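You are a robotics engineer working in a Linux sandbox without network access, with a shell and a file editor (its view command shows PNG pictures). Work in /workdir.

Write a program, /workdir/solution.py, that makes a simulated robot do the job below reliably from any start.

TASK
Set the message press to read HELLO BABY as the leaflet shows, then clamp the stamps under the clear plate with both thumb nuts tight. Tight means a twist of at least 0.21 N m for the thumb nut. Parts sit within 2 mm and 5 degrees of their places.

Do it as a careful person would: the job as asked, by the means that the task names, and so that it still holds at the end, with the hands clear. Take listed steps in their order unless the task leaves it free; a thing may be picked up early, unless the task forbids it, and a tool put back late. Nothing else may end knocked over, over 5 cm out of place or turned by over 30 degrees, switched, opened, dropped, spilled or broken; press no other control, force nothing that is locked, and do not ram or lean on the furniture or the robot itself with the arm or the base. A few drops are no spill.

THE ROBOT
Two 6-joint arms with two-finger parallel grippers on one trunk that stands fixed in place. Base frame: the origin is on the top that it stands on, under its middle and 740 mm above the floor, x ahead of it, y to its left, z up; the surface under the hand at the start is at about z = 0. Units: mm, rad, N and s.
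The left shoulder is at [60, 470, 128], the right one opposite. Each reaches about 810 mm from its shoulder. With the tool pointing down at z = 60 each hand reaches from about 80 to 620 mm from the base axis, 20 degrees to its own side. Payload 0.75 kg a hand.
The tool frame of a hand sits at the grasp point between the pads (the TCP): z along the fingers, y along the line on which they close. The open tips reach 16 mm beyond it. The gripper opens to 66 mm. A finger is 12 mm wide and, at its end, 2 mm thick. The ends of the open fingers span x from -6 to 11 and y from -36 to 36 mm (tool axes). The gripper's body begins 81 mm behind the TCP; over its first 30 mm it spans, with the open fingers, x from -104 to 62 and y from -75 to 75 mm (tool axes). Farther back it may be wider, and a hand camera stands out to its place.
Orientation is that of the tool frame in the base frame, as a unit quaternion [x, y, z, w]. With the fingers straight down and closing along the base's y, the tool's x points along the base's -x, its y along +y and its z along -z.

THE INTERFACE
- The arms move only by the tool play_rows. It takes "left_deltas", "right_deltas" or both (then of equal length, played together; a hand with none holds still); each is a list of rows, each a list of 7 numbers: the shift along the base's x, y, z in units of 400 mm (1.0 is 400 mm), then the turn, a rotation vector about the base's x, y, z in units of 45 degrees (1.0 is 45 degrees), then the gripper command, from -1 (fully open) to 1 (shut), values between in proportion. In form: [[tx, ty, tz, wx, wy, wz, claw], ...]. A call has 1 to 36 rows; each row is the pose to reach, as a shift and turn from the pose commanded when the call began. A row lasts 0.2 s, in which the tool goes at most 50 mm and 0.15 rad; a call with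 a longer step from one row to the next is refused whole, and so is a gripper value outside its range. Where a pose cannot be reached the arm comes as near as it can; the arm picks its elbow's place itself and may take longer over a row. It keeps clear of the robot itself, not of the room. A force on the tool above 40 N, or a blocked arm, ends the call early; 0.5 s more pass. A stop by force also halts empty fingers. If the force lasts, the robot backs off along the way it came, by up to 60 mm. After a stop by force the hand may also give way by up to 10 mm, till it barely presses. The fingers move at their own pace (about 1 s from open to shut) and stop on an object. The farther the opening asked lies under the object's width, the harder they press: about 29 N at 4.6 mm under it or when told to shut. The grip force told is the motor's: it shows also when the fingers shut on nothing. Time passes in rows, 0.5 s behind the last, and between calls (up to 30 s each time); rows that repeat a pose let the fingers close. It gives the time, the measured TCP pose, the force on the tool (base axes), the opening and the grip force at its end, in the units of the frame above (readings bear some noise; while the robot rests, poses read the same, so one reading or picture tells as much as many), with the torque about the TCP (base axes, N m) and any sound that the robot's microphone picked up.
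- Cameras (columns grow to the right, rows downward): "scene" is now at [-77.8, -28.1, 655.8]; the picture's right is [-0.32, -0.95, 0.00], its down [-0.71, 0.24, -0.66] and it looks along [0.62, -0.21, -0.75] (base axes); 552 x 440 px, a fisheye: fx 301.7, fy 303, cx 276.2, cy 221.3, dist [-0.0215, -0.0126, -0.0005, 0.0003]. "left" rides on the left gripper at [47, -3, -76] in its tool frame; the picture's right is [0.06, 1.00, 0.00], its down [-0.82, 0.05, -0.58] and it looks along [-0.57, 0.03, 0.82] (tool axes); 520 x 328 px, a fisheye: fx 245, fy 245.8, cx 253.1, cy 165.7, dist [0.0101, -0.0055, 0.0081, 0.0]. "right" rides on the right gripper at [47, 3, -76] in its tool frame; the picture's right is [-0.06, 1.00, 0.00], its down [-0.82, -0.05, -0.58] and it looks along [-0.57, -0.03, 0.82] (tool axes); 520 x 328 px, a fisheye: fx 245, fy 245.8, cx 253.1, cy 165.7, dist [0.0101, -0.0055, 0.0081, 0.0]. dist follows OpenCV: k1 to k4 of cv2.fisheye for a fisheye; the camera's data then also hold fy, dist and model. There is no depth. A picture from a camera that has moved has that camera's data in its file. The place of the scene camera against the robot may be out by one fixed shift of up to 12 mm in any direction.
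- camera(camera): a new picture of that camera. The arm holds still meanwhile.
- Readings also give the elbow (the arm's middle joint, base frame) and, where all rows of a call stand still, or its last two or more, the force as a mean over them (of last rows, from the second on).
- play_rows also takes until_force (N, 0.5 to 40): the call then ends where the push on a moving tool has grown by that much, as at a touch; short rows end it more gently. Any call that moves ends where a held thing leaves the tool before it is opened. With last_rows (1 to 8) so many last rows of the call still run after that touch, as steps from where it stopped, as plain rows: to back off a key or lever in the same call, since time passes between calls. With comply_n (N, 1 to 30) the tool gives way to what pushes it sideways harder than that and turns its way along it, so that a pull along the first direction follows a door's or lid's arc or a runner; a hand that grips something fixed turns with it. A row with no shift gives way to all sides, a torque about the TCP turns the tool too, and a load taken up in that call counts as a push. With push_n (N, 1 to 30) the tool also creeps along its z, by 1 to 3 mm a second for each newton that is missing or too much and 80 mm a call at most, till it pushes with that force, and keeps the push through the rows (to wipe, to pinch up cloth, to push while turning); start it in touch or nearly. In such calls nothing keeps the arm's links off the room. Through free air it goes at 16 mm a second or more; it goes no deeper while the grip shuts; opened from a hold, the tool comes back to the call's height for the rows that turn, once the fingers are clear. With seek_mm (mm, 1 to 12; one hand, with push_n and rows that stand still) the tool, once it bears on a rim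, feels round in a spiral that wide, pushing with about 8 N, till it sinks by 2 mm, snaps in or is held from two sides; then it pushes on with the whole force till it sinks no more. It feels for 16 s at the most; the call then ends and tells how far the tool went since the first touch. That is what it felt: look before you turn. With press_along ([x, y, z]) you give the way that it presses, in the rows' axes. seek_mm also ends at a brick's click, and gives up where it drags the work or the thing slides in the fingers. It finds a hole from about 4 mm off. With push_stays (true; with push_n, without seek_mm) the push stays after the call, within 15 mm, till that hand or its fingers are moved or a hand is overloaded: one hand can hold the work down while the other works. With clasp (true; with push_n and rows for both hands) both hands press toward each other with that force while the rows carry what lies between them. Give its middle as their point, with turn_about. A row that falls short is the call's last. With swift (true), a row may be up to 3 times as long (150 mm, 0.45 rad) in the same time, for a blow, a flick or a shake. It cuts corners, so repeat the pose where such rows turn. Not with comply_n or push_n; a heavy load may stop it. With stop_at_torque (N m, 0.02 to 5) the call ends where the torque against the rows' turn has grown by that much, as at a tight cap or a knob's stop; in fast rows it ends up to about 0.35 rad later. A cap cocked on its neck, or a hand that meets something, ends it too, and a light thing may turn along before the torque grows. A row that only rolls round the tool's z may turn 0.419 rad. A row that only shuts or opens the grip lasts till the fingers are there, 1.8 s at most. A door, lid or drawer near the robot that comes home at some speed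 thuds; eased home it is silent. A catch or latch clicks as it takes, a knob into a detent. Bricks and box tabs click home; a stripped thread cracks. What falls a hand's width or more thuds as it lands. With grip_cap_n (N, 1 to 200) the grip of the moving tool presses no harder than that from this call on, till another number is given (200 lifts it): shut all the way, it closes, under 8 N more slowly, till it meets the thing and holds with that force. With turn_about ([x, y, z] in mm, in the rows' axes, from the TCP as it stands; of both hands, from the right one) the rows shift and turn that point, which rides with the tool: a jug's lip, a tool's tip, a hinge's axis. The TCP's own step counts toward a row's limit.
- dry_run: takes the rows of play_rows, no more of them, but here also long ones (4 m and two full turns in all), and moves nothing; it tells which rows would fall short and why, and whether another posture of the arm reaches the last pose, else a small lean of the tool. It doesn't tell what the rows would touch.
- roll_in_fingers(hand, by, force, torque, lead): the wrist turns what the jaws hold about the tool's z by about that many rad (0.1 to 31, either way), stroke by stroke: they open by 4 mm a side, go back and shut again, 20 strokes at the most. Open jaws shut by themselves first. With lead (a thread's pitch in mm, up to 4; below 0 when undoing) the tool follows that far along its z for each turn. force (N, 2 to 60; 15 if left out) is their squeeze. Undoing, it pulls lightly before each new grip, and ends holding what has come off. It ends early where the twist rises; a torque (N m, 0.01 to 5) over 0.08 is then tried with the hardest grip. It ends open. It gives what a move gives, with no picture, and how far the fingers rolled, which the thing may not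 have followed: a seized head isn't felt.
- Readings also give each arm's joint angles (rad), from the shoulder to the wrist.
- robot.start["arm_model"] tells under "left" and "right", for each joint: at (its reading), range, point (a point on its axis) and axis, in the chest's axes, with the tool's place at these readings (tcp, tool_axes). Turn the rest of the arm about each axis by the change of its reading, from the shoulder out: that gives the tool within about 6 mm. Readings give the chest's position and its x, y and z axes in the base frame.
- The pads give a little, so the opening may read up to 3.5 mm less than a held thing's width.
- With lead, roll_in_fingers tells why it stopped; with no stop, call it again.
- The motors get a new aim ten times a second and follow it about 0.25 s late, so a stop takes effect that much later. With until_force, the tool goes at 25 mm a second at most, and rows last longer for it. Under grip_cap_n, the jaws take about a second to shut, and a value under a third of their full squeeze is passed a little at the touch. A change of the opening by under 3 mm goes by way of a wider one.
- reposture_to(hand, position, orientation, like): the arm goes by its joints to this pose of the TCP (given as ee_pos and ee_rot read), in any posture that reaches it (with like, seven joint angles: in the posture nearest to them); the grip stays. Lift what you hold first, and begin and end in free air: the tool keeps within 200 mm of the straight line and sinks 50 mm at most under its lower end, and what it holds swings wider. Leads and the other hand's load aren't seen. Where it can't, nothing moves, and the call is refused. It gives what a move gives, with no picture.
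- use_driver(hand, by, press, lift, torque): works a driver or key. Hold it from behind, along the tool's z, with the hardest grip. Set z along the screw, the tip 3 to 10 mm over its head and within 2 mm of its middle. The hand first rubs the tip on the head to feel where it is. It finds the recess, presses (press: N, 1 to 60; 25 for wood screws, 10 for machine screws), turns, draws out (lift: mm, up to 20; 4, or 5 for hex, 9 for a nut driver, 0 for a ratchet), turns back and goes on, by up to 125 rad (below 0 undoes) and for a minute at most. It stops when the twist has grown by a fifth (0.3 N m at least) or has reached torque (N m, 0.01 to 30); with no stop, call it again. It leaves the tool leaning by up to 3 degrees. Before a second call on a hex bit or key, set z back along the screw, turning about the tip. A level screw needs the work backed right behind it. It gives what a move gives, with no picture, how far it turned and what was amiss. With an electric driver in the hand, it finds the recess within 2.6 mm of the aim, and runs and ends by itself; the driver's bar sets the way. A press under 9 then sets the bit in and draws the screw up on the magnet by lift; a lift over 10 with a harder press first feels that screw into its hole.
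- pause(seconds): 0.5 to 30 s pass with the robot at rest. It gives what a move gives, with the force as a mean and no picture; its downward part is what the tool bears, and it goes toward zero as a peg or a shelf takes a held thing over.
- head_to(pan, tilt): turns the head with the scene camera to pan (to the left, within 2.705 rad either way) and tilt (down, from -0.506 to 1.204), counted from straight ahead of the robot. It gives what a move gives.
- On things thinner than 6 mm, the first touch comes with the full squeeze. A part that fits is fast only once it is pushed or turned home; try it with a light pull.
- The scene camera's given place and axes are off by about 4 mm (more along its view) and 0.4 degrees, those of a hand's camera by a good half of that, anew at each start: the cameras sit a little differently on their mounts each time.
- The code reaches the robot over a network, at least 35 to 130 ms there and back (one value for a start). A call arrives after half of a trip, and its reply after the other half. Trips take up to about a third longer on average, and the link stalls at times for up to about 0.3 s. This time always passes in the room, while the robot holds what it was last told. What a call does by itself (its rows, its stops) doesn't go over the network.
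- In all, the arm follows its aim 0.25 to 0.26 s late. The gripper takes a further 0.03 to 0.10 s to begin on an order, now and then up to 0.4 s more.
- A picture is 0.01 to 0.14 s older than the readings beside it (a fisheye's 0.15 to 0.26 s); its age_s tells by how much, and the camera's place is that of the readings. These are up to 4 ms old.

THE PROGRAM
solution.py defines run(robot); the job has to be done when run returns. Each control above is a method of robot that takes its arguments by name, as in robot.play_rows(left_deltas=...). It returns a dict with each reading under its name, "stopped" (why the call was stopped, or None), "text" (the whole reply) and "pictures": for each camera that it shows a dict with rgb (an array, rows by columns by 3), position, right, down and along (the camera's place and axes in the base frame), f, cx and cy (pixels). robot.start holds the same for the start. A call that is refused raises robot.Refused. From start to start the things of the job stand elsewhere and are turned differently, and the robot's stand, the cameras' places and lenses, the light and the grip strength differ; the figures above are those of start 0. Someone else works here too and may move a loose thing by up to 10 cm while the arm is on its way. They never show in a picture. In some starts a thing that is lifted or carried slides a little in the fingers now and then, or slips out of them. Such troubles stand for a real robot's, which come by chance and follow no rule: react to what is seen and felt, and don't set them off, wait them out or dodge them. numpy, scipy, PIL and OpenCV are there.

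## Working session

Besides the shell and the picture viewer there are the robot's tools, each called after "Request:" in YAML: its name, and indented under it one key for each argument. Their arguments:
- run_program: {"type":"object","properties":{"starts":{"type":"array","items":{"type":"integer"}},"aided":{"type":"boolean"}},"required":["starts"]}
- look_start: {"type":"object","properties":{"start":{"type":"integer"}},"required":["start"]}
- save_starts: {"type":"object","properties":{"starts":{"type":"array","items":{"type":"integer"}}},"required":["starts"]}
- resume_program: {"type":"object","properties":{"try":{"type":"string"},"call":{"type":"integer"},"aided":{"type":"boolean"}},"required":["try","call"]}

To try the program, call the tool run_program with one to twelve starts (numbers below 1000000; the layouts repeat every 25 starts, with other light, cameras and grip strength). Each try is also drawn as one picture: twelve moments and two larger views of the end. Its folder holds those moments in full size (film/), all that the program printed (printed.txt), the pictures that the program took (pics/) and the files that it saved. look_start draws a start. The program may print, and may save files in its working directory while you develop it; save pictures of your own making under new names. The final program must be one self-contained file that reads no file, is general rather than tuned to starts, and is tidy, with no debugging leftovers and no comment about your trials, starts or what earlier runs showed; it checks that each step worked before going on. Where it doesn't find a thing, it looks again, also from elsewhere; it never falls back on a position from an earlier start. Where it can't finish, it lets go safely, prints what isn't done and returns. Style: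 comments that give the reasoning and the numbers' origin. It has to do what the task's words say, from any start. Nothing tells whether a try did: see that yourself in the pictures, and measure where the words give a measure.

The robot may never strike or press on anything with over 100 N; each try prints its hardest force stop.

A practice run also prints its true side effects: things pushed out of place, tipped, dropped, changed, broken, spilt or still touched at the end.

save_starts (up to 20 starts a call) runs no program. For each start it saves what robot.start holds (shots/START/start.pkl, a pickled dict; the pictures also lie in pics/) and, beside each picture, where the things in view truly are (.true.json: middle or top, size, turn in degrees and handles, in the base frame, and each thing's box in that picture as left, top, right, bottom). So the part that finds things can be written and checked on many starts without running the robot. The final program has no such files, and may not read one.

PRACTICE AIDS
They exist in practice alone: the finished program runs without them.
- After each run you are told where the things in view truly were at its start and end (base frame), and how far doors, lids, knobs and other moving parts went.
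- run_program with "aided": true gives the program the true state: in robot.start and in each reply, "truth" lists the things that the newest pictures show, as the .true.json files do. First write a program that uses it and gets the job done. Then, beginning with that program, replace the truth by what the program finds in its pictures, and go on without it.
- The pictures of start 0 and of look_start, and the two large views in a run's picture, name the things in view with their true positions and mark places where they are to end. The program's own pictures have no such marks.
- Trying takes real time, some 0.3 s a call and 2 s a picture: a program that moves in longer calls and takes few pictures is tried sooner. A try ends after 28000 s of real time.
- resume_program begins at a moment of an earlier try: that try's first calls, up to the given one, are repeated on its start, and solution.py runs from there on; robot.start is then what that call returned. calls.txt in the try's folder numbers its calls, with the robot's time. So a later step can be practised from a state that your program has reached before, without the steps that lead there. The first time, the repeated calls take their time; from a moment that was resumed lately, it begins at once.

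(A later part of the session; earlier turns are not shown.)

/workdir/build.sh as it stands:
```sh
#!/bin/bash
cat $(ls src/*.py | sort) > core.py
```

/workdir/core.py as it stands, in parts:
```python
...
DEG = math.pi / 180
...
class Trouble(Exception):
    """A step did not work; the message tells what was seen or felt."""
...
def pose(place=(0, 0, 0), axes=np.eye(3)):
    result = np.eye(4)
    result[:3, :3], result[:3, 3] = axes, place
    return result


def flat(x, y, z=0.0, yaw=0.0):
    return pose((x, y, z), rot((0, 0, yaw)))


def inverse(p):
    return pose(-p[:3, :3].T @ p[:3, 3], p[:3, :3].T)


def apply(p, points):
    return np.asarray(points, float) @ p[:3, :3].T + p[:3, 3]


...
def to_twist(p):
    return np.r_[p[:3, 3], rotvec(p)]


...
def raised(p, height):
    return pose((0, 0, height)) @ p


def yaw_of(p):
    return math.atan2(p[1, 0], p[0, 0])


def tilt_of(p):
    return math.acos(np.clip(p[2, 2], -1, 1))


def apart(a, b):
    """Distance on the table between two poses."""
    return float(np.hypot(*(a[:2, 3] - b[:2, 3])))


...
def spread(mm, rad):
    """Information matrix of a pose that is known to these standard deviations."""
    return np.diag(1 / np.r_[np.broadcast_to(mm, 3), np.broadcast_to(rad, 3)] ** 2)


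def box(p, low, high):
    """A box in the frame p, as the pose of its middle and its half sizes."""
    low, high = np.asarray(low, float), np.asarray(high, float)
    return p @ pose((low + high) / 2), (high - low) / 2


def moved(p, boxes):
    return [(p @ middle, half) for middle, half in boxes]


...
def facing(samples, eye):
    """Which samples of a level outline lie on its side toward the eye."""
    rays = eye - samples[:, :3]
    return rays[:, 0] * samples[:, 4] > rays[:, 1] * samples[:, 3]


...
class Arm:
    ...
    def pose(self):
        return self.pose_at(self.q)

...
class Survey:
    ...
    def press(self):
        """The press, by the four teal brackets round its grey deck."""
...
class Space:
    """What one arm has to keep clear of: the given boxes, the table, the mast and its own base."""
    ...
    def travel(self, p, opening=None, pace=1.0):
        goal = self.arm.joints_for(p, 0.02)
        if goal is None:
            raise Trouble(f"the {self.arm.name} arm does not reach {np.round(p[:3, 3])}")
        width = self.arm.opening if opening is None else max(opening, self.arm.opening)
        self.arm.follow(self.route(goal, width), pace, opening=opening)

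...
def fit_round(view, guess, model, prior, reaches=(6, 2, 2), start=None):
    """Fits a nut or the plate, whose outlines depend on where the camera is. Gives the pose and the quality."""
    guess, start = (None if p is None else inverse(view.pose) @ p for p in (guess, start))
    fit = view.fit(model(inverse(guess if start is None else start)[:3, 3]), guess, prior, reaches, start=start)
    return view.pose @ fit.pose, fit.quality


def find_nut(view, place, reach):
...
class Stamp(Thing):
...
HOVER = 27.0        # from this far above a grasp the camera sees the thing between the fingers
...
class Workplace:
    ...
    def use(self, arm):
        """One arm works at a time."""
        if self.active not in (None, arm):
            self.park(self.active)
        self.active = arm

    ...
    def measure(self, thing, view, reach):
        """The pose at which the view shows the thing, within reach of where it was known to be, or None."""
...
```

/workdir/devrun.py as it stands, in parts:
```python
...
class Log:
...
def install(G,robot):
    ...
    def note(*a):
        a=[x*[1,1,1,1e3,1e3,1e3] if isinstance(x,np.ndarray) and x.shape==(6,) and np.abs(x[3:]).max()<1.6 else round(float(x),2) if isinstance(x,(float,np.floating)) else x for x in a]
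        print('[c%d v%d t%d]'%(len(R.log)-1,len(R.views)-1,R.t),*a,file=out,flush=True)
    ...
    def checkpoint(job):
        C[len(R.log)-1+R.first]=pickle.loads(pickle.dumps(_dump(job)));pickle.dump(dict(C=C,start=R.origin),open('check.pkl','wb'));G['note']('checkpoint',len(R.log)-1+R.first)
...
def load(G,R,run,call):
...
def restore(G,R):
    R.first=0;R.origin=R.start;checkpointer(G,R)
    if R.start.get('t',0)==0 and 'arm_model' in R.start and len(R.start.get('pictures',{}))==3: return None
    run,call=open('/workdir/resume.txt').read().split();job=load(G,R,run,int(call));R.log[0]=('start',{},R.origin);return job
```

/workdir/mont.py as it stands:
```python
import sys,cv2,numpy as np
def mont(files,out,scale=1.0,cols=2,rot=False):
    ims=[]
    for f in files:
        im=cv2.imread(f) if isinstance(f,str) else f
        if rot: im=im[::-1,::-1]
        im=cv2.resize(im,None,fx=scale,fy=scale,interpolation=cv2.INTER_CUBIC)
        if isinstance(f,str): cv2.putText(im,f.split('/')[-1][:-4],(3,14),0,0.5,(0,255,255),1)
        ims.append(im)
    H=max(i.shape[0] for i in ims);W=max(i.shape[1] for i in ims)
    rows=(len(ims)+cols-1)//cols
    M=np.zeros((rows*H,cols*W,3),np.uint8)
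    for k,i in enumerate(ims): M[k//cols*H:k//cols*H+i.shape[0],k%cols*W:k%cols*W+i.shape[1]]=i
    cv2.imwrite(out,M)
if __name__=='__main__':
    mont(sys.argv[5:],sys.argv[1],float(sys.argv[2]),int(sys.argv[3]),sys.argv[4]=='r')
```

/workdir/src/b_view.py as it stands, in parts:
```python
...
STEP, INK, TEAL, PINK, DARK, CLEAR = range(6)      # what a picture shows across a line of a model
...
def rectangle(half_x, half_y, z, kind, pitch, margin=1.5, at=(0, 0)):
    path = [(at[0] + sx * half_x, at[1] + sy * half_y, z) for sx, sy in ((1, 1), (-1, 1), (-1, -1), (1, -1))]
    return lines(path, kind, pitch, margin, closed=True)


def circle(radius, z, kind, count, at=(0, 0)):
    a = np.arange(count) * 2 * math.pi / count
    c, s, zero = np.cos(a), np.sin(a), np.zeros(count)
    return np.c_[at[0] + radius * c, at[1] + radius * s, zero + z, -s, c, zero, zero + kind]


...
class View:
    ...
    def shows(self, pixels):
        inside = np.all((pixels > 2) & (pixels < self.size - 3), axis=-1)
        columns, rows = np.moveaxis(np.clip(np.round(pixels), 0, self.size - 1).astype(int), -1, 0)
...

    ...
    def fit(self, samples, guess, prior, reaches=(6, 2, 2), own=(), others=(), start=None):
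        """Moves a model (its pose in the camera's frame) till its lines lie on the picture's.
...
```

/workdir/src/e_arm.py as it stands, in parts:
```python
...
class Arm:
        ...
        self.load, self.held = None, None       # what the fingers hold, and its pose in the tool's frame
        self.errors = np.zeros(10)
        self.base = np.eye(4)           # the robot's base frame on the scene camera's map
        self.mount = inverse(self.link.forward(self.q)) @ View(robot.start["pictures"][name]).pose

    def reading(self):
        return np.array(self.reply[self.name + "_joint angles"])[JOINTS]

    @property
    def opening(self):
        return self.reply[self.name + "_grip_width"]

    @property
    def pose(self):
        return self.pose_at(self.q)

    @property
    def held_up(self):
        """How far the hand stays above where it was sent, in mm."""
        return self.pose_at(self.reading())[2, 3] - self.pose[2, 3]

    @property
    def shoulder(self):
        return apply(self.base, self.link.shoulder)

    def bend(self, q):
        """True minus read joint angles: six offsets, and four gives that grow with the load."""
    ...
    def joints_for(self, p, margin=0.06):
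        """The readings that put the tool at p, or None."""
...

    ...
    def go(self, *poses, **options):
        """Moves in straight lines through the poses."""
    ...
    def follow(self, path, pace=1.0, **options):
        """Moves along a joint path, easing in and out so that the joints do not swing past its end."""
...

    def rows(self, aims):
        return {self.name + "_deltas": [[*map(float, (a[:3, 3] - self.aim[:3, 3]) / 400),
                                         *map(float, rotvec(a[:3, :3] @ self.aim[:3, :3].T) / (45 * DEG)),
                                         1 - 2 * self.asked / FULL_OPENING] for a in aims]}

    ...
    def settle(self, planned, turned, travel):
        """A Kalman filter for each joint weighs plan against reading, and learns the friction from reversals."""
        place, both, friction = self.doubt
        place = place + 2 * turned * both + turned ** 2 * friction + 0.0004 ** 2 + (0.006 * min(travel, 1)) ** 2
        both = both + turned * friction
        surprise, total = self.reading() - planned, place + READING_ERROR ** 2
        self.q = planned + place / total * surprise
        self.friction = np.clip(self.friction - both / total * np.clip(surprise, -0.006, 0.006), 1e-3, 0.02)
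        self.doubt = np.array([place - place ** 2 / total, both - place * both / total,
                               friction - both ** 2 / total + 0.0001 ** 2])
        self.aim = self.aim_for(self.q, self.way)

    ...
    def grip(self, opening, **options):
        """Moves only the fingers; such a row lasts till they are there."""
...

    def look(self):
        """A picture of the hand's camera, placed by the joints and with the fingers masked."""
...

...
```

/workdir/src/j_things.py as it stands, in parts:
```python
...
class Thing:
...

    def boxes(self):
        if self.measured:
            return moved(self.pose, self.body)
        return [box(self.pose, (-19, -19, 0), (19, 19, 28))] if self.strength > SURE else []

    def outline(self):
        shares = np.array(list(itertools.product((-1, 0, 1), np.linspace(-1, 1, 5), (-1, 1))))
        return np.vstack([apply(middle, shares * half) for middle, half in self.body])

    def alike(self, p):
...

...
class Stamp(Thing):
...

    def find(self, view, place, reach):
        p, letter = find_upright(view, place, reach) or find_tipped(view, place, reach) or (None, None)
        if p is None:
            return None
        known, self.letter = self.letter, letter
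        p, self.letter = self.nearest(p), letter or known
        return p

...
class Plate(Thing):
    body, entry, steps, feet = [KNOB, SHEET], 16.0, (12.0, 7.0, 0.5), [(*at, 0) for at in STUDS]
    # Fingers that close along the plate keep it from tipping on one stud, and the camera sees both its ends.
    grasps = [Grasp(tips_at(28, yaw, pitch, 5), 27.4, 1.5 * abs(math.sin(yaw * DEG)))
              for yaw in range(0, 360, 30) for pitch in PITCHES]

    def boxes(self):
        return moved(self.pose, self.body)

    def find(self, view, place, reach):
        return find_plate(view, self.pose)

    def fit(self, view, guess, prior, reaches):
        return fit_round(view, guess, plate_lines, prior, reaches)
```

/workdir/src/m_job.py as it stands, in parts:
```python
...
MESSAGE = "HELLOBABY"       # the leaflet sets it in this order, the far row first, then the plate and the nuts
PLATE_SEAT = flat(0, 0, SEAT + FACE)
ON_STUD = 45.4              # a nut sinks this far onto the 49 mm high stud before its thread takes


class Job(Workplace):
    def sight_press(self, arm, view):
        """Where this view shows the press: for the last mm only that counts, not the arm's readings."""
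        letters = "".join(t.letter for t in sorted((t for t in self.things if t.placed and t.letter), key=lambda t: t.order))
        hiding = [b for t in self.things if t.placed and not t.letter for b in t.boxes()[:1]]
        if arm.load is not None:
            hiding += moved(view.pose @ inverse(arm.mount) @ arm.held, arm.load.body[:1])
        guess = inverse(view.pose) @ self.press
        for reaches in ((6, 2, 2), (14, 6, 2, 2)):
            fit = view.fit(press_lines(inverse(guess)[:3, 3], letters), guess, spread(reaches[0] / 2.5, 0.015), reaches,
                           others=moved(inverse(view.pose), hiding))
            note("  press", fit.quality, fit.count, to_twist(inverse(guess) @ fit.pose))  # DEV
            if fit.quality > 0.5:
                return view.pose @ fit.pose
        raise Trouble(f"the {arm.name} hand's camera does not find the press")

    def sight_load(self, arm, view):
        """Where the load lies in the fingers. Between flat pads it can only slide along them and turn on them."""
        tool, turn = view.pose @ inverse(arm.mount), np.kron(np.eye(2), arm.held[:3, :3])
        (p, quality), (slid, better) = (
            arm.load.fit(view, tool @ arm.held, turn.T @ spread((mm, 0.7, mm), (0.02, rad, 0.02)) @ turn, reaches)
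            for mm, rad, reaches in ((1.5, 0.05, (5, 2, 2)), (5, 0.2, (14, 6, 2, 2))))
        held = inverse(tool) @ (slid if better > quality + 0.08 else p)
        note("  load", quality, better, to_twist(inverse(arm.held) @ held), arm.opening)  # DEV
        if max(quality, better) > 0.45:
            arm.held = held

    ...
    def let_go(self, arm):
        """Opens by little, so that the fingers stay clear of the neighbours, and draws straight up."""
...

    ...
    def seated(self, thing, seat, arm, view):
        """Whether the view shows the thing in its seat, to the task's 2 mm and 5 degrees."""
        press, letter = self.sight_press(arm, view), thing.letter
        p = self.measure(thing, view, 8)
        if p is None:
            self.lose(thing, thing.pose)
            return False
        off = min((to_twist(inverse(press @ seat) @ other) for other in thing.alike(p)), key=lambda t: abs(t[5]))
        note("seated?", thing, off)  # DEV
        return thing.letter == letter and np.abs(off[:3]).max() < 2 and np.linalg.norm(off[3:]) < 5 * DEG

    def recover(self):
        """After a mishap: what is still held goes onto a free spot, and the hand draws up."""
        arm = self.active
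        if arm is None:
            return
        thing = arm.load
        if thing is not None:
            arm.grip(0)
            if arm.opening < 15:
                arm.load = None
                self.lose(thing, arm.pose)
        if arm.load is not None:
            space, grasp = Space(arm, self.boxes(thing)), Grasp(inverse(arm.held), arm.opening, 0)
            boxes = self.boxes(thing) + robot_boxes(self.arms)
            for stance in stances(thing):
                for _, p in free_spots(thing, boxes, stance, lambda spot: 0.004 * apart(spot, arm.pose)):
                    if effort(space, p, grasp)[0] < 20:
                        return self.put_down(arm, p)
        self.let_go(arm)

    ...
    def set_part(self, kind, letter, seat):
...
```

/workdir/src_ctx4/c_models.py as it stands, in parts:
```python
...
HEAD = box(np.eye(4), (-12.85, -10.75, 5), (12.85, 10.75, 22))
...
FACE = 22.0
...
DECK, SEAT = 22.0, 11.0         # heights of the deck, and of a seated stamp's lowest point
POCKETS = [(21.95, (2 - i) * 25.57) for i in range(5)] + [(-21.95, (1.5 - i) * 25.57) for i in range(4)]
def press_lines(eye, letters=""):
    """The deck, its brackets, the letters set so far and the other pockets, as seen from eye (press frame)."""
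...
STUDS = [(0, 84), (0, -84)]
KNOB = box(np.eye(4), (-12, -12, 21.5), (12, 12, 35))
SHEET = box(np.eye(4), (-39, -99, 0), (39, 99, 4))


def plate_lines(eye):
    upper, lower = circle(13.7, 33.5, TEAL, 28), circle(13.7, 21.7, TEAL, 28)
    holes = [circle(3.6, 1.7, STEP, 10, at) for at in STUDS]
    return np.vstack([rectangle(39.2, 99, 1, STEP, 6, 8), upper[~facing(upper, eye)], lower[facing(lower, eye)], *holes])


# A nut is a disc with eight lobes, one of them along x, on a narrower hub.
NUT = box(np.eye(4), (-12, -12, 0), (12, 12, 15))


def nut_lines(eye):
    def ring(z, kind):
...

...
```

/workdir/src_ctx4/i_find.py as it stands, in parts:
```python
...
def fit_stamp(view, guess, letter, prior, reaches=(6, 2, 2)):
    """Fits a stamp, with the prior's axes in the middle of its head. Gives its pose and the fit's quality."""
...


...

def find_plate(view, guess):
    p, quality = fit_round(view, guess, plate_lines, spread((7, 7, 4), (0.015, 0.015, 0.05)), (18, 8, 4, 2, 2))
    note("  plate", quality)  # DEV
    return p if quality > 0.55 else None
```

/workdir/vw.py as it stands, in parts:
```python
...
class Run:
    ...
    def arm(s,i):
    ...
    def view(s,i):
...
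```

```bash
cd /workdir; grep -h "seated?" runs/013_start13/notes.txt runs/013_start3/notes.txt | cut -c1-150; grep -h "insert" runs/013_start13/notes.txt | head -30
```

```text
[c72 v29 t138] seated? stamp H [-0.32  0.16 -0.36  8.68  8.96  5.13]
[c85 v34 t157] seated? stamp E [-0.07 -0.18  0.59  9.08  7.1  -0.73]
[c106 v43 t183] seated? stamp L [ -0.3   -1.23  -1.02 -18.55   5.73 -16.54]
[c132 v54 t215] seated? stamp L [ 0.08  0.84 -0.81 36.95  5.22  2.41]
[c146 v59 t239] seated? stamp O [-0.06  0.18  0.05 12.05 -1.    3.11]
[c171 v70 t267] seated? stamp B [ -0.33  -0.92  -0.13 -28.05  13.57  11.92]
[c185 v75 t289] seated? stamp A [ 0.14  0.18  0.77 -4.74 -0.91  6.01]
[c198 v80 t306] seated? stamp B [ 0.02  0.69  0.94 16.09  6.67  7.65]
[c215 v87 t330] seated? stamp Y [ 0.23  0.62  0.05 25.74  0.33  7.58]
[c80 v33 t154] seated? stamp H [  0.14  -0.49   0.23 -22.44   2.54   9.94]
[c94 v38 t180] seated? stamp E [ 0.19 -0.26  0.89  6.92 -0.88  0.69]
[c107 v43 t201] seated? stamp L [-0.07 -0.06  0.23 -8.02 -8.94 -6.51]
[c121 v48 t225] seated? stamp L [ 0.05  1.07 -1.21 24.37 -4.46  6.11]
[c139 v55 t252] seated? stamp O [-0.04  0.12  0.07  1.37  4.74 -8.66]
[c152 v60 t272] seated? stamp B [-0.13  0.34 -0.3  13.94  7.21  2.46]
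[c166 v65 t298] seated? stamp A [  0.12  -0.43  -0.2  -18.36  -1.86   5.88]
[c180 v70 t323] seated? stamp B [  0.63   0.9   -1.29  21.48 -14.4   15.74]
[c221 v82 t406] seated? stamp Y [ -0.52  -0.17   0.22 -13.12   6.24  -6.67]
[c301 v117 t504] seated? plate [-5.5   0.34  6.63 -4.14 17.67 -1.81]
[c669 v278 t938] seated? plate [-4.88 -0.87  7.32 -5.26  5.85 -1.  ]
[c68 v28 t134] insert 0 0.9 [ -0.15   0.93  -0.03  26.45  -0.56 -12.96] -1.52
[c81 v33 t152] insert 0 0.9 [ 0.41  1.18 -0.61 58.2  -6.49 -0.9 ] -1.87
[c94 v38 t172] insert 0 0.9 [   0.86   -2.57    4.37 -168.17  -12.35   -3.7 ] -0.24
[c98 v40 t176] insert 1 0.9 [ 0.51  1.08  4.46 83.32 -6.95 -3.16] 3.35
[c102 v42 t179] insert 2 0.9 [ -0.14  -1.9    1.68 -25.73   1.98  -5.44] 1.02
[c116 v47 t201] insert 0 0.9 [ -0.27  -1.59   5.19   4.38 -13.02  -1.48] 5.74
[c120 v49 t205] insert 1 0.9 [ -2.61  -0.42   5.04  -6.96   0.44 -11.41] 4.63
[c124 v51 t208] insert 2 0.9 [  0.59  -0.11   4.46 -10.62   1.87  -4.22] -1.26
[c128 v53 t211] insert 3 0.9 [  0.25   2.03  -0.56  91.72   7.11 -11.5 ] -4.04
[c142 v58 t234] insert 0 0.9 [  0.2    1.4    0.57  49.61 -10.04  -5.33] 0.03
[c155 v63 t254] insert 0 0.9 [-0.03 -0.05  3.28  3.37 24.23 -4.93] 1.96
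[c159 v65 t257] insert 1 0.9 [-0.77  0.48  5.45 -5.21  2.55 -2.36] 4.22
[c163 v67 t260] insert 2 0.9 [ 0.8   0.41  5.3   1.41  7.99 -1.42] 4.16
[c167 v69 t263] insert 3 0.9 [-0.31 -0.49  2.97  2.33 -0.08 -1.6 ] 1.47
[c181 v74 t285] insert 0 0.9 [  0.1   -1.19   2.83 -83.9   -4.43  11.3 ] 1.01
[c194 v79 t302] insert 0 0.9 [ 0.54  0.2   2.52 18.98 -5.29 13.68] 1.87
[c207 v84 t322] insert 0 0.9 [ -0.84  -1.18   9.38  62.6  -10.62  -1.43] 3.55
[c211 v86 t326] insert 1 0.9 [ 0.2   1.66 -0.74 53.4  15.93 -1.41] 0.65
[c224 v91 t347] insert 0 12.0 [  0.58  -0.49   8.59 -45.87 -17.52   2.16] -3.75
[c226 v92 t349] insert 0 7.0 [  0.28  -0.42   4.92 -28.7   13.05   3.51] -3.73
[c228 v93 t351] insert 0 0.5 [  0.42  -0.73   3.68 -14.8    5.03   7.22] 2.3
[c232 v95 t354] insert 1 12.0 [-0.62  1.27 19.69  8.33 11.06 -4.49] 4.43
[c236 v97 t357] insert 2 12.0 [ 1.63  2.23 18.46 -5.17 20.03 -1.5 ] 4.9
[c240 v99 t360] insert 3 12.0 [-0.16 -1.16 12.39  0.4  -3.63 -0.51] -1.23
[c242 v100 t362] insert 3 7.0 [ -0.06  -0.99   8.96  -9.38 -20.74   0.33] 0.87
[c246 v102 t365] insert 4 12.0 [-1.2   0.2  19.45  7.53  6.72 -5.29] 7.26
[c250 v104 t368] insert 5 12.0 [  0.25  -0.36  13.99 -16.92 -20.99   9.79] 2.52
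[c254 v106 t372] insert 6 12.0 [ 0.53 -0.51 12.61  1.18  1.28  2.09] -0.36
[c256 v107 t373] insert 6 7.0 [  0.93  -0.63   9.03 -11.88 -15.99   2.06] 2.0
[c260 v109 t376] insert 7 12.0 [ 0.07  3.42 22.34 39.08 15.12 -0.37] 8.55
```

```bash
cd /workdir; cat > an32.py <<'E'
from vw import *; import re
def M(kind,knob):
    def model(eye):
        upper, lower = circle(knob[0], knob[1], TEAL, 28), circle(knob[2], knob[3], TEAL, 28)
        a,b=(rectangle(40,100.3,4.7,CLEAR,5,8),rectangle(40,100.3,.3,CLEAR,5,8)) if kind==CLEAR else (rectangle(39.2,99,1,STEP,5,8),)*2
        return np.vstack([a[~facing(a,eye)],b[facing(b,eye)],upper[~facing(upper, eye)], lower[facing(lower, eye)]])
    return model
old,new=(13.7,33.5,13.7,21.7),(14,31.3,13.4,18.7)
for run in('013_start13','013_start3'):
    R=Run(run);T=open(f'runs/{run}/notes.txt').read()
    for i,q in re.findall(r'v(\d+) t\d+\]   plate ([\d.]+)',T)[::2]:
        i=int(i)
        v=R.view(i);t=[t for t in R.L[R.D['views'][i]['call']][2]['truth'] if 'plate' in t['name']]
        if not t: continue
        t=t[0]
        tp=[t for t in R.L[0][2]['truth'] if 'press' in t['name']][0]['centre'][:2]
        g=flat(*(np.array(t['centre'][:2])-tp+R.press[:2,3]),t['centre'][2]-17.5,(t['yaw']+90)*DEG)
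        o=[fit_round(v,g@flat(4,-5,0,.04),m,spread((7,7,4),(.015,.015,.05)),(18,8,4,2,2)) for m in (M(STEP,old),M(STEP,new),M(CLEAR,new))]
        print(run,i,t['centre'][2],*[f"| {q:.2f} {to_twist(inverse(g)@p)[:3]} {tilt_of(p)/DEG:.1f}" for p,q in o])
E
python an32.py
```

```text
013_start13 24 18.0 | 0.98 [-1.05 -0.31  1.31] 0.6 | 0.98 [-1.07 -0.25  1.48] 0.3 | 0.55 [-4.31 -1.26 -5.96] 2.4
013_start13 111 18.0 | 0.88 [-0.31 -1.32 -0.46] 0.3 | 0.80 [-0.37 -1.12  0.26] 0.4 | 0.69 [ 1.28 -1.37 -2.35] 0.7
013_start13 155 18.0 | 0.91 [ 1.18  0.51 -0.87] 0.6 | 0.90 [ 1.14  0.53 -0.72] 0.2 | 0.73 [-0.08  0.55 -1.83] 0.4
013_start13 178 18.0 | 0.94 [ 0.19  1.23 -0.2 ] 0.8 | 0.94 [0.22 0.97 0.44] 0.4 | 0.77 [-1.08  0.77 -1.9 ] 0.5
013_start13 216 18.0 | 0.91 [ 1.05 -0.43 -0.22] 0.6 | 0.90 [ 1.04 -0.2   0.19] 0.2 | 0.78 [ 0.35 -0.   -1.26] 0.4
013_start13 236 18.0 | 0.92 [-0.59 -0.28 -0.63] 0.4 | 0.91 [-0.3  -0.22 -0.48] 0.5 | 0.82 [ 0.33 -0.23 -0.98] 0.2
013_start13 257 18.0 | 0.86 [-1.45  0.43 -0.74] 0.2 | 0.84 [-1.39  0.48 -0.61] 0.5 | 0.80 [-0.81  0.43 -1.65] 0.4
013_start13 277 18.0 | 0.86 [ 1.66  1.17 -0.88] 0.3 | 0.85 [ 1.6   1.22 -0.8 ] 0.2 | 0.77 [ 1.13  1.23 -1.65] 0.1
013_start13 303 18.0 | 0.91 [ 0.81  0.52 -1.55] 0.7 | 0.88 [ 0.83  0.53 -1.32] 0.2 | 0.68 [-0.47  0.58 -2.01] 0.3
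013_start3 24 18.0 | 0.98 [-1.    2.92  2.14] 1.0 | 0.98 [-1.01  2.88  2.32] 0.6 | 0.77 [-3.93  3.47 -3.36] 1.7
013_start3 106 18.0 | 0.90 [-0.82  0.92  0.81] 0.4 | 0.84 [-0.8   0.99  0.93] 0.2 | 0.77 [ 0.7   1.   -0.32] 0.3
013_start3 117 51.0 | 0.63 [-5.84  0.18  5.41] 1.2 | 0.59 [-5.85  0.14  5.31] 0.6 | 0.81 [-0.23  0.53 -0.32] 0.6
013_start3 137 18.0 | 0.93 [-0.05 -0.07  0.86] 1.0 | 0.94 [-0.05  0.15  1.34] 0.3 | 0.82 [-1.5   0.25 -1.36] 0.9
013_start3 160 18.0 | 0.90 [0.28 1.24 0.72] 1.0 | 0.92 [0.29 1.05 1.19] 0.5 | 0.79 [-0.97  0.79 -1.6 ] 0.9
013_start3 183 18.0 | 0.92 [-1.72  0.21  0.96] 0.6 | 0.93 [-1.75  0.45  1.55] 0.7 | 0.81 [-0.77  0.62 -0.42] 0.3
013_start3 230 18.0 | 0.94 [-0.22  0.63  0.18] 0.8 | 0.91 [-0.2   0.6   0.46] 0.3 | 0.68 [-1.52  0.56 -0.47] 0.2
013_start3 255 18.0 | 0.85 [-1.17  1.23  0.58] 0.2 | 0.84 [-1.12  1.24  0.62] 0.7 | 0.81 [-0.69  1.25 -0.02] 0.4
013_start3 279 51.0 | 0.49 [ 0.3  -1.04 -1.43] 1.7 | 0.48 [ 0.76 -1.07 -1.14] 1.6 | 0.89 [-0.2   0.07  0.36] 0.5
013_start3 299 18.0 | 0.94 [-0.12 -1.1   0.42] 0.9 | 0.89 [-0.14 -1.04  0.72] 0.4 | 0.73 [ 1.36 -0.99 -0.19] 0.4
013_start3 325 18.0 | 0.87 [-0.52  0.95 -1.34] 0.2 | 0.86 [-0.46  1.02 -1.16] 0.4 | 0.77 [ 0.03  1.02 -2.26] 0.3
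```

```bash
cd /workdir; python - <<'E'
p='src/c_models.py';s=open(p).read()
a=s.index("def plate_lines(eye):");b=s.index("# A nut is a disc")
s=s[:a]+'''def plate_lines(eye, dark=False):
    """The outlines of sheet and knob. Flat on the table the sheet looks dark; elsewhere only its tint shows."""
    knob = circle(14, 31.3, TEAL, 28), circle(13.4, 18.7, TEAL, 28)
    sheet = [rectangle(39.2, 99, 1, STEP, 5, 8) if dark else rectangle(40, 100.3, z, CLEAR, 5, 8) for z in (4.7, 0.3)]
    return np.vstack([ring[facing(ring, eye) == near] for rings in (sheet, knob) for near, ring in enumerate(rings)])


'''+s[b:]
open(p,'w').write(s)
p='src/i_find.py';s=open(p).read()
a=s.index("def find_plate(")
s=s[:a]+'''def find_plate(view, guess):
    p, quality = max((fit_round(view, guess, functools.partial(plate_lines, dark=dark),
                                spread((7, 7, 4), (0.015, 0.015, 0.05)), (18, 8, 4, 2, 2)) for dark in (True, False)),
                     key=lambda found: found[1])
    note("  plate", quality)  # DEV
    return p if quality > 0.6 else None
'''
open(p,'w').write(s)
E
./build.sh; cat > an33.py <<'E'
from vw import *; import re
for run in('013_start13','013_start3'):
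    R=Run(run);T=open(f'runs/{run}/notes.txt').read();letters='';
    for m in re.finditer(r'v(\d+) t\d+\] (MOVE stamp (\w)|insert \d 0.9|seated\? stamp (\w))',T):
        i=int(m[1])
        if m[3]: L=m[3];continue
        if m[4]: letters+=m[4];continue
        # hover view i-1, touching view i
        out=[];v0,v=R.view(i-1),R.view(i);a=R.arm(i);t0=v0.pose@inverse(a.mount);t1=v.pose@inverse(a.mount)
        best=max((fit_stamp(v0,t0@inverse(g.tool),L,spread(2,.06),(8,2,2)) for g in Stamp.grasps if g.drawback==0),key=lambda f:f[1]);H=inverse(t0)@best[0]
        turn=np.kron(np.eye(2),H[:3,:3])
        gs=inverse(v.pose)@R.press;fp=v.fit(press_lines(inverse(gs)[:3,3],letters),gs,spread(2.4,.015),(6,2,2),others=moved(inverse(a.mount)@H,[HEAD]));P=v.pose@fp.pose@flat(*POCKETS[len(letters)],SEAT)
        out=[(inverse(P)@t1@H)[2,3]]
        for mm,rad in((1.5,.05),(1,.012),(.5,.012)):
            p,q=fit_stamp(v,t1@H,L,turn.T@spread((mm,.7,mm),(.02,rad,.02))@turn,(5,2,2));out.append((inverse(P)@p)[2,3])
        tr=[t for t in R.L[R.D['views'][i]['call']][2]['truth'] if t['name'].startswith('letter '+L.lower())];f=[t for t in R.L[0][2]['truth'] if 'press' in t['name']][0]['centre']
        tr=min(tr,key=lambda t:np.hypot(*(np.array(t['centre'][:2])-f[:2]-POCKETS[len(letters)])))
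        print(run,i,L,round(best[1],2),np.array(out),tr['centre'][2]-22,tr['tilt'])
E
python an33.py
```

```text
013_start13 28 H 0.79 [0.31 0.05 0.29 0.31] 0.0 1
013_start13 33 E 0.88 [-0.67 -0.48 -0.56 -0.61] 0.0 0
013_start13 38 L 0.8 [0.86 1.93 1.55 0.97] 1.0 2
013_start13 40 L 0.85 [3.3  4.23 4.15 3.81] 4.0 3
013_start13 42 L 0.87 [3.66 2.38 3.1  3.61] 4.0 1
013_start13 47 L 0.88 [4.01 5.27 5.07 4.31] 6.0 0
013_start13 49 L 0.89 [4.5  5.09 4.94 4.65] 6.0 1
013_start13 51 L 0.87 [3.26 4.35 4.04 3.49] 1.0 1
013_start13 53 L 0.92 [-1.18 -0.61 -1.38 -1.15] 0.0 1
013_start13 58 O 0.83 [1.25 0.54 1.34 1.31] 2.0 1
013_start13 63 B 0.95 [3.61 3.27 3.33 3.47] 4.0 1
013_start13 65 B 0.93 [5.54 5.46 5.46 5.52] 6.0 1
013_start13 67 B 0.91 [4.67 5.25 5.2  4.99] 5.0 1
013_start13 69 B 0.94 [3.03 2.99 2.99 3.02] 3.0 1
013_start13 74 A 0.89 [0.84 1.4  0.5  0.72] 2.0 1
013_start13 79 B 0.87 [1.87 2.54 2.58 2.11] 2.0 1
013_start13 84 Y 0.89 [5.14 6.17 5.65 5.35] 6.0 1
013_start13 86 Y 0.9 [-0.78 -0.86 -1.71 -1.13] 0.0 2
013_start3 28 H 0.86 [8.12 7.83 7.85 7.95] 8.0 0
013_start3 30 H 0.89 [4.58 4.66 4.67 4.62] 5.0 0
013_start3 32 H 0.86 [2.72 2.44 2.51 2.6 ] 3.0 1
013_start3 37 E 0.91 [1.4  0.94 1.02 1.24] 2.0 1
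013_start3 42 L 0.85 [4.92 3.51 3.84 4.26] 2.0 2
013_start3 47 L 0.87 [2.5  2.77 2.72 2.67] 5.0 0
013_start3 52 O 0.92 [5.02 6.29 4.77 4.89] 6.0 1
013_start3 54 O 0.92 [1.37 1.11 1.08 1.21] 3.0 1
013_start3 59 B 0.9 [2.09 1.5  1.71 1.91] 3.0 0
013_start3 64 A 0.9 [ 0.61 -0.24  0.42  0.5 ] 0.0 1
013_start3 69 B 0.82 [-0.36 -0.32 -0.14 -0.21] 1.0 1
013_start3 81 Y 0.87 [-0.19 -1.07 -0.46 -0.29] 0.0 0
```

```bash
cd /workdir; for r in 010_start53 010_start78; do echo == $r; grep -n "turned\|nut\|tight\|seat" runs/$r/printed.txt | cut -c1-230 | tail -42; done
```

```text
== 010_start53
22:nut [  78.86 -171.13   21.91] F [-1.05, 1.8, 3.59] M [-0.03, -0.02, 0.05] w 27.6 29.1 t 100.1 None []
33:   seat [-0.01  1.03 45.18] [-14.83  28.5 ] in hand [ 0.19 -0.23 20.74] [0.1, -0.6, 9.0]
34:turned 0 t 138.1 roll 2.897 p [243.94 -59.5   65.23] F [-1.7, -2.6, 5.1] M [0.12, -0.11, 0.14] w 27.6 29.0 []
35:   nut 0.87 [-0.04  0.11 44.41] 35 in hand [ 2.99 -0.41 16.02]
36:turned 1 t 150.5 roll 2.894 p [244.59 -61.29  61.76] F [-0.5, -2.3, 0.2] M [0.07, -0.09, 0.15] w 26.7 7.1 []
37:   nut 0.88 [ 0.16  0.61 43.56] 16 in hand [ 2.74 -1.01 17.86]
38:turned 2 t 162.7 roll 2.889 p [244.04 -61.24  63.1 ] F [-2.5, -5.6, -0.5] M [-0.07, -0.07, 0.14] w 27.1 5.9 []
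39:   nut 0.84 [ 0.21  0.43 42.47] 3 in hand [ 1.65  0.02 20.8 ]
40:turned 3 t 174.9 roll 2.892 p [244.47 -60.29  64.25] F [-2.9, -7.2, 0.5] M [0.06, 0.01, 0.16] w 28.2 5.6 []
41:   nut 0.89 [ 0.3   0.92 41.81] 32 in hand [ 0.48 -0.08 22.05]
42:turned 4 t 187.1 roll 2.896 p [244.45 -59.22  63.67] F [-1.3, -2.6, 0.6] M [0.02, 0.07, 0.1] w 25.7 6.7 []
43:   nut 0.88 [ 0.12  0.61 40.85] 12 in hand [ 0.11 -0.89 22.64]
44:turned 5 t 199.3 roll 2.894 p [244.74 -59.49  62.77] F [-1.1, -4.8, 0.8] M [0.04, 0.05, 0.09] w 26.2 5.1 []
45:   nut 0.88 [ 0.02  0.45 40.24] 12 in hand [ 0.05  0.57 23.15]
46:turned 6 t 211.5 roll 2.894 p [243.69 -58.72  61.11] F [-1.6, -4.3, 0.0] M [0.12, 0.08, 0.26] w 26.2 5.8 []
47:   nut 0.82 [ 0.13  0.44 39.78] 16 in hand [-0.4  -0.34 22.61]
48:turned 7 t 222.1 roll -0.01 p [251.01 -81.78  62.57] F [-2.2, -4.3, 0.3] M [-0.06, 0.06, -0.06] w 0.0 0.0 ['stopped in row 10 (right hand): the held thing left the tool; the commanded pose is now the measured one']
49:tight t 228.8 roll -2.95 p [259.46 -80.4   64.68] F [2.1, 5.0, 3.5] M [-0.12, 0.01, 0.12] w 0.0 22.6 []
50:tight t 229.9 roll -2.925 p [259.25 -80.81  64.12] F [3.0, 5.0, 2.2] M [-0.09, 0.08, 0.11] w 0.0 23.2 []
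51:tight t 231.1 roll -2.911 p [259.19 -80.93  64.45] F [4.3, 5.0, 3.9] M [-0.06, 0.09, 0.07] w 0.0 22.2 []
52:tight t 232.3 roll -2.882 p [259.05 -81.98  64.39] F [2.0, 1.2, 1.8] M [-0.06, 0.11, 0.06] w 0.0 22.6 []
53:tight t 233.5 roll -2.864 p [259.36 -82.13  64.39] F [2.5, 1.1, 0.0] M [0.07, 0.08, 0.08] w 0.0 22.7 []
54:tight t 234.6 roll -2.85 p [259.36 -82.13  64.39] F [1.1, -1.3, 2.5] M [0.07, 0.03, 0.1] w 0.0 22.7 []
55:tight t 235.8 roll -2.82 p [258.92 -81.46  64.42] F [0.6, -1.0, 0.5] M [0.04, -0.1, 0.1] w 0.0 22.8 []
56:tight t 237.0 roll -2.803 p [259.05 -81.97  64.4 ] F [1.6, -0.7, 1.6] M [-0.06, 0.06, 0.1] w 0.0 22.3 []
57:tight t 238.2 roll -2.786 p [259.05 -81.97  64.4 ] F [1.4, 1.1, 2.5] M [-0.03, 0.05, 0.1] w 0.0 22.7 []
58:tight t 239.4 roll -2.754 p [259.52 -81.82  63.9 ] F [2.2, 3.5, 1.7] M [-0.06, 0.09, 0.06] w 0.0 22.9 []
59:tight t 240.6 roll -2.737 p [259.52 -81.82  63.9 ] F [2.7, 1.4, 1.9] M [-0.02, 0.05, 0.08] w 0.0 22.7 []
60:tight t 241.7 roll -2.719 p [259.37 -82.12  63.61] F [1.2, 1.1, 1.9] M [-0.01, 0.05, 0.07] w 0.0 22.4 []
61:tight t 242.9 roll -2.698 p [259.1  -82.65  63.58] F [1.6, 1.3, 2.2] M [-0.08, 0.07, 0.08] w 0.0 22.7 []
62:tight t 244.1 roll -2.674 p [259.42 -82.81  63.58] F [1.4, 0.4, 0.8] M [0.06, 0.02, 0.11] w 0.0 22.5 []
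== 010_start78
22:nut [  79.41 -172.84   21.58] F [-0.54, 2.33, 2.59] M [-0.08, 0.04, 0.07] w 27.3 23.6 t 99.2 None []
38:   seat [ 0.35 -0.98 45.8 ] [ 2.94 17.38] in hand [-0.24  0.04 19.44] [-1.7, -3.0, 8.4]
39:turned 0 t 172.0 roll 2.901 p [245.32 -60.59  64.14] F [-3.3, -7.4, 6.2] M [0.13, -0.02, 0.13] w 27.3 23.7 []
40:   nut 0.9 [ 0.26  0.34 45.04] 34 in hand [ 2.51 -2.19 13.4 ]
41:turned 1 t 183.9 roll 2.896 p [244.93 -62.49  60.33] F [-0.2, -0.8, -0.3] M [0.0, 0.22, 0.1] w 26.0 12.8 []
42:   nut 0.84 [ 0.19  0.34 43.98] 13 in hand [ 2.42 -1.2  17.1 ]
43:turned 2 t 195.7 roll 2.899 p [245.01 -62.13  62.56] F [-0.6, -1.7, -0.4] M [0.04, 0.01, 0.13] w 27.4 12.7 []
44:   nut 0.85 [ 0.37  0.48 43.08] 0 in hand [ 1.39 -0.47 20.75]
45:turned 3 t 207.6 roll 2.897 p [245.52 -61.    63.77] F [-1.4, -3.3, 0.1] M [0.13, 0.02, 0.14] w 27.4 13.1 []
46:   nut 0.88 [ 0.36  0.49 42.28] 27 in hand [-1.15  0.1  22.59]
47:turned 4 t 219.4 roll 2.896 p [245.03 -60.34  63.1 ] F [-2.6, -5.0, -0.3] M [0.16, -0.02, 0.17] w 26.0 11.6 []
48:   nut 0.89 [ 0.34  0.44 41.57] 12 in hand [ 1.8  -0.06 22.53]
49:turned 5 t 231.0 roll 2.812 p [242.18 -45.5   67.71] F [1.2, 3.0, -2.8] M [0.16, -0.06, -0.1] w 0.0 18.7 ['stopped in row 17 (right hand): the held thing left the tool; the commanded pose is now the measured one']
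50:tight t 237.6 roll -0.049 p [215.32 -61.94  69.48] F [1.5, 2.1, 0.6] M [-0.09, -0.01, 0.1] w 0.2 18.8 ['stops so far: 1, the hardest at 41 N']
51:tight t 238.7 roll -0.026 p [214.91 -62.42  69.56] F [-0.3, 2.6, 0.1] M [-0.04, -0.04, 0.15] w 0.2 18.6 ['stops so far: 1, the hardest at 41 N']
52:tight t 239.9 roll -0.007 p [215.32 -61.94  69.48] F [1.2, 3.6, 0.1] M [-0.07, 0.1, 0.08] w 0.2 18.6 ['stops so far: 1, the hardest at 41 N']
53:tight t 241.1 roll 0.003 p [215.08 -60.98  69.41] F [1.9, 5.7, 1.2] M [-0.09, 0.0, 0.1] w 0.2 18.5 ['stops so far: 1, the hardest at 41 N']
54:tight t 242.2 roll 0.031 p [214.42 -61.57  69.52] F [1.3, 2.6, -0.3] M [-0.04, 0.09, 0.07] w 0.2 18.9 ['stops so far: 1, the hardest at 41 N']
55:tight t 243.4 roll 0.04 p [215.03 -62.01  68.98] F [0.7, 1.9, 1.1] M [-0.1, -0.02, 0.13] w 0.2 18.7 ['stops so far: 1, the hardest at 41 N']
56:tight t 244.5 roll 0.07 p [215.19 -61.64  68.93] F [1.1, 2.6, -0.2] M [0.0, 0.06, 0.09] w 0.2 18.9 ['stops so far: 1, the hardest at 41 N']
57:tight t 245.7 roll 0.079 p [215.98 -61.26  68.91] F [1.2, 5.0, 0.8] M [-0.08, -0.02, 0.12] w 0.2 18.9 ['stops so far: 1, the hardest at 41 N']
58:tight t 246.8 roll 0.099 p [214.9  -62.31  69.11] F [-0.6, -1.0, -0.5] M [0.06, -0.09, 0.15] w 0.2 18.6 ['stops so far: 1, the hardest at 41 N']
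59:tight t 248.0 roll 0.124 p [215.8  -61.18  68.92] F [0.7, 3.7, 0.9] M [-0.08, 0.06, 0.11] w 0.2 19.1 ['stops so far: 1, the hardest at 41 N']
60:tight t 249.2 roll 0.134 p [216.01 -60.97  68.79] F [1.4, 3.1, 0.1] M [0.07, -0.1, 0.12] w 0.2 19.2 ['stops so far: 1, the hardest at 41 N']
61:tight t 250.3 roll 0.161 p [215.22 -61.9   66.89] F [2.2, 5.5, -0.5] M [-0.03, -0.08, 0.0] w 0.2 19.0 ['stops so far: 1, the hardest at 41 N']
62:tight t 251.5 roll 0.171 p [214.94 -62.19  66.97] F [-0.3, 1.8, -2.1] M [0.07, -0.1, 0.13] w 0.2 19.3 ['stops so far: 1, the hardest at 41 N']
63:tight t 252.7 roll 0.199 p [215.14 -62.71  66.99] F [1.8, 3.7, -1.0] M [0.11, 0.04, 0.06] w 0.2 18.8 ['stops so far: 1, the hardest at 41 N']
```

```bash
cd /workdir; python - <<'E'
def sub(p,a,b,n=1):
    s=open(p).read();assert s.count(a)>=1,(p,a);open(p,'w').write(s.replace(a,b))
sub('src/j_things.py',"""        shares = np.array(list(itertools.product((-1, 0, 1), np.linspace(-1, 1, 5), (-1, 1))))
        return np.vstack([apply(middle, shares * half) for middle, half in self.body])
""","""        \"\"\"Points all over the body, 12 mm apart at the most, so that no other thing fits between them.\"\"\"
        return np.vstack([apply(middle, list(itertools.product(*(np.linspace(-h, h, 2 + int(h / 6)) for h in half))))
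                          for middle, half in self.body])

    def offset(self, seat, p):
        return min((to_twist(inverse(seat) @ other) for other in self.alike(p)), key=lambda off: abs(off[5]))
""")
sub('src/j_things.py',"""    def boxes(self):
        if self.measured:""","""    @property
    def opaque(self):
        return self.body

    def boxes(self):
        if self.measured:""")
sub('src/j_things.py',"""    def find(self, view, place, reach):
        p = find_nut(""","""    def offset(self, seat, p):
        return super().offset(seat, p) * (1, 1, 1, 1, 1, 0)

    def find(self, view, place, reach):
        p = find_nut(""")
sub('src/j_things.py',"body, entry, steps, feet = [KNOB, SHEET], 16.0, (12.0, 7.0, 0.5), [(*at, 0) for at in STUDS]","body, opaque, entry, steps, feet = [KNOB, SHEET], [KNOB], 15.5, (10.5, 1.5), [(*at, 0) for at in STUDS]")
sub('src/c_models.py',"""NUT = box(np.eye(4), (-12, -12, 0), (12, 12, 15))


""","")
sub('src/c_models.py',"KNOB = box(np.eye(4), (-12, -12, 21.5), (12, 12, 35))\nSHEET = box(np.eye(4), (-39, -99, 0), (39, 99, 4))","KNOB = box(np.eye(4), (-12, -12, 19), (12, 12, 35))\nSHEET = box(np.eye(4), (-39, -99, 0), (39, 99, 6))")
sub('src/e_arm.py',"        self.q = planned + place / total * surprise\n","        self.q = self.reading() + np.clip((place / total - 1) * surprise, -0.0025, 0.0025)\n")
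sub('src/e_arm.py',"""    def rows(self, aims):""","""    def roll(self, angle, sink=0.0, **options):
        \"\"\"Rolls the wrist to this angle, counted clockwise from above, and lets the hand sink by some mm.\"\"\"
        goal = self.joints_for(raised(self.pose, -sink), 0) if sink else None
        goal = np.r_[(self.q if goal is None else goal)[:5], self.link.hand * angle]
        self.follow(list(np.linspace(self.q, goal, 8)), touching=True, **options)

    def rows(self, aims):""")
sub('src/e_arm.py',"""    @property
    def shoulder(self):""","""    @property
    def rolled(self):
        return self.link.hand * self.q[5]

    @property
    def twist(self):
        \"\"\"The torque against a clockwise roll, the wrist's own friction included.\"\"\"
        return self.reply[self.name + "_moment"][2]

    @property
    def shoulder(self):""")
sub('src/m_job.py',"for b in t.boxes()[:1]]","for b in moved(t.pose, t.opaque)]")
sub('src/m_job.py',"arm.load.body[:1])","arm.load.opaque)")
sub('src/m_job.py',"((1.5, 0.05, (5, 2, 2)), (5, 0.2, (14, 6, 2, 2)))","((1.2, 0.015, (5, 2, 2)), (5, 0.2, (14, 6, 2, 2)))")
sub('src/m_job.py',"off = min((to_twist(inverse(press @ seat) @ other) for other in thing.alike(p)), key=lambda t: abs(t[5]))","off = thing.offset(press @ seat, p)")
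sub('src/m_job.py',"PLATE_SEAT = flat(0, 0, SEAT + FACE)","PLATE_SEAT = flat(0, 0, SEAT + FACE + 0.5)")
sub('src/m_job.py',"""                    thing = arm.load
                    self.let_go(arm)
""","""                    thing = arm.load
                    if kind is Nut:
                        # The thread takes under a light push, before the fingers let go.
                        arm.roll(STROKE, sink=1.5)
                    self.let_go(arm)
""")
sub('src/m_job.py',"""before its thread takes
""","""before its thread takes
STROKE = 2.9                # the wrist rolls 3.05 rad either way
""")
E
cat > x_nut1.py <<'E'


def regrip(self, arm, nut, start):
    view = arm.look()
    press = self.sight_press(arm, view)
    p = self.measure(nut, view, 8)
    if p is None:
        raise Trouble("the nut is not seen on its stud")
    there = inverse(press) @ p
    p = press @ flat(*there[:3, 3], yaw_of(there))
    options = [(abs(arm.link.hand * q[5] - start), i, p @ g.tool) for i, g in enumerate(nut.grasps) if not g.drawback and (q := arm.joints_for(p @ g.tool)) is not None]
    arm.go(min(options)[2], touching=True)
    arm.grip(0)
    note("regrip", there[:3, 3], tilt_of(there) / DEG, yaw_of(there) / DEG % 45, arm.opening, arm.rolled, arm.held_up, arm.reply[arm.name + "_ft_force"], arm.twist)
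    return there[2, 3]


def state(arm, tag):
    r = arm.reply
    note(tag, round(arm.rolled, 3), arm.link.hand * arm.reading()[5] * 1000, "M", r[arm.name + "_moment"], "F", r[arm.name + "_ft_force"], arm.opening, [l for l in r["text"].split("\n") if not l.startswith(("left", "right", "chest", "head", "t:"))])


def tighten(self, nut, limit):
    stud = nut.pose
    arm = min(self.arms, key=lambda a: apart(nut.pose, pose(a.shoulder)))
    self.use(arm)
    p = min(((abs(arm.link.hand * q[5] + 2.5), i, nut.pose @ g.tool) for i, g in enumerate(nut.grasps) if not g.drawback and (q := arm.joints_for(nut.pose @ g.tool)) is not None))[2]
    Space(arm, self.boxes()).travel(raised(p, HOVER), 46)
    for stroke in range(12):
        checkpoint(self)
        z = regrip(self, arm, nut, -2.5)
        if z > 42.3:
            arm.roll(STROKE, sink=1);state(arm, "fast")
        else:
            while arm.rolled < STROKE - 0.05:
                arm.roll(min(STROKE, arm.rolled + (0.15 if arm.twist < 0.22 else 0.03)), rest=3);state(arm, "slow")
                if arm.twist > limit: break
        done = arm.twist > limit
        arm.grip(46);state(arm, "open")
        arm.roll(-2.5);state(arm, "back")
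        if done: break
    arm.look()
    self.let_go(arm)


def run(robot):
    R,_,save=devrun.install(globals(),robot);job=None
    try:
        job=devrun.restore(globals(),R)
        if sum(t.placed for t in job.things)<=9: job.set_part(Plate,None,PLATE_SEAT)
        for i,at in enumerate(STUDS):
            if sum(t.placed for t in job.things)<=10+i: job.set_part(Nut,None,flat(*at,ON_STUD))
        nuts=[t for t in job.things if isinstance(t,Nut) and t.placed]
        for nut in nuts+nuts[:1]: tighten(job,nut,.55)
        checkpoint(job)
        job.use(None)
    finally: save(job)
E
./mk.sh x_nut1.py; echo "013_start13 215" > resume.txt; sed -n 210,218p runs/013_start13/calls.txt | cut -c1-150
```

```text
210 326.3 s play_rows
211 326.3 s camera
212 327.5 s play_rows
213 329.1 s play_rows
214 330.6 s play_rows
215 330.7 s camera
216 339.1 s play_rows
217 339.1 s camera
218 340.8 s play_rows
```

Request:
resume_program:
  try: "013_start13"
  call: 215
  aided: true

```text
start 13: the program ran to its end; ended at 1254 s after 417 calls; force stops 0; side effects: none; picture: runs/014_start13/film.png
truly, at the start (base frame, mm): letter b stamp middle [183.0, 320.0, 11.0], turned -104.0 degrees; letter o stamp middle [146.0, 4.0, 11.0], turned -68.0 degrees; letter y stamp middle [397.0, 30.0, 11.0], turned 67.0 degrees; letter l stamp middle [93.0, 130.0, 11.0], turned -147.0 degrees; letter a stamp middle [175.0, 226.0, 11.0], turned -68.0 degrees; letter e stamp middle [386.0, -369.0, 11.0], turned -138.0 degrees; letter l stamp middle [276.0, -401.0, 11.0], turned 1.0 degrees; letter h stamp middle [401.0, -319.0, 11.0], turned 115.0 degrees; letter b stamp middle [430.0, -83.0, 11.0], turned 68.0 degrees; clamp plate middle [480.0, 176.0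, 18.0], turned 16.0 degrees; thumb nut middle [144.0, -72.0, 8.0], turned 8.0 degrees; thumb nut middle [435.0, -256.0, 8.0], turned -141.0 degrees; letter f stamp middle [258.0, 157.0, 15.0], turned -90.0 degrees; press frame middle [295.0, -30.0, 28.0], turned -90.0 degrees; letter r stamp middle [312.0, -217.0, 15.0], turned -90.0 degrees; letter v stamp middle [258.0, -265.0, 15.0], turned -90.0 degrees
truly, at the end (base frame, mm): letter b stamp middle [273.0, -42.0, 22.0], turned -90.0 degrees; letter o stamp middle [316.0, -81.0, 22.0], turned -90.0 degrees; letter y stamp middle [272.0, -68.0, 22.0], turned -90.0 degrees; letter l stamp middle [317.0, -56.0, 22.0], turned -90.0 degrees; letter a stamp middle [273.0, -17.0, 22.0], turned -90.0 degrees; letter e stamp middle [317.0, -4.0, 22.0], turned -90.0 degrees; letter l stamp middle [317.0, -30.0, 22.0], turned -90.0 degrees; letter h stamp middle [317.0, 21.0, 22.0], turned 90.0 degrees; letter b stamp middle [273.0, 8.0, 22.0], turned -90.0 degrees; clamp plate middle [295.0, -30.0, 51.0], turned 89.0 degrees; thumb nut middle [296.0, 54.0, 46.0], turned -40.0 degrees; thumb nut middle [294.0, -114.0, 46.0], turned -143.0 degrees; letter v stamp middle [258.0, -265.0, 15.0], turned -90.0 degrees; letter r stamp middle [312.0, -217.0, 15.0], turned -90.0 degrees; letter f stamp middle [258.0, 157.0, 15.0], turned -90.0 degrees
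```

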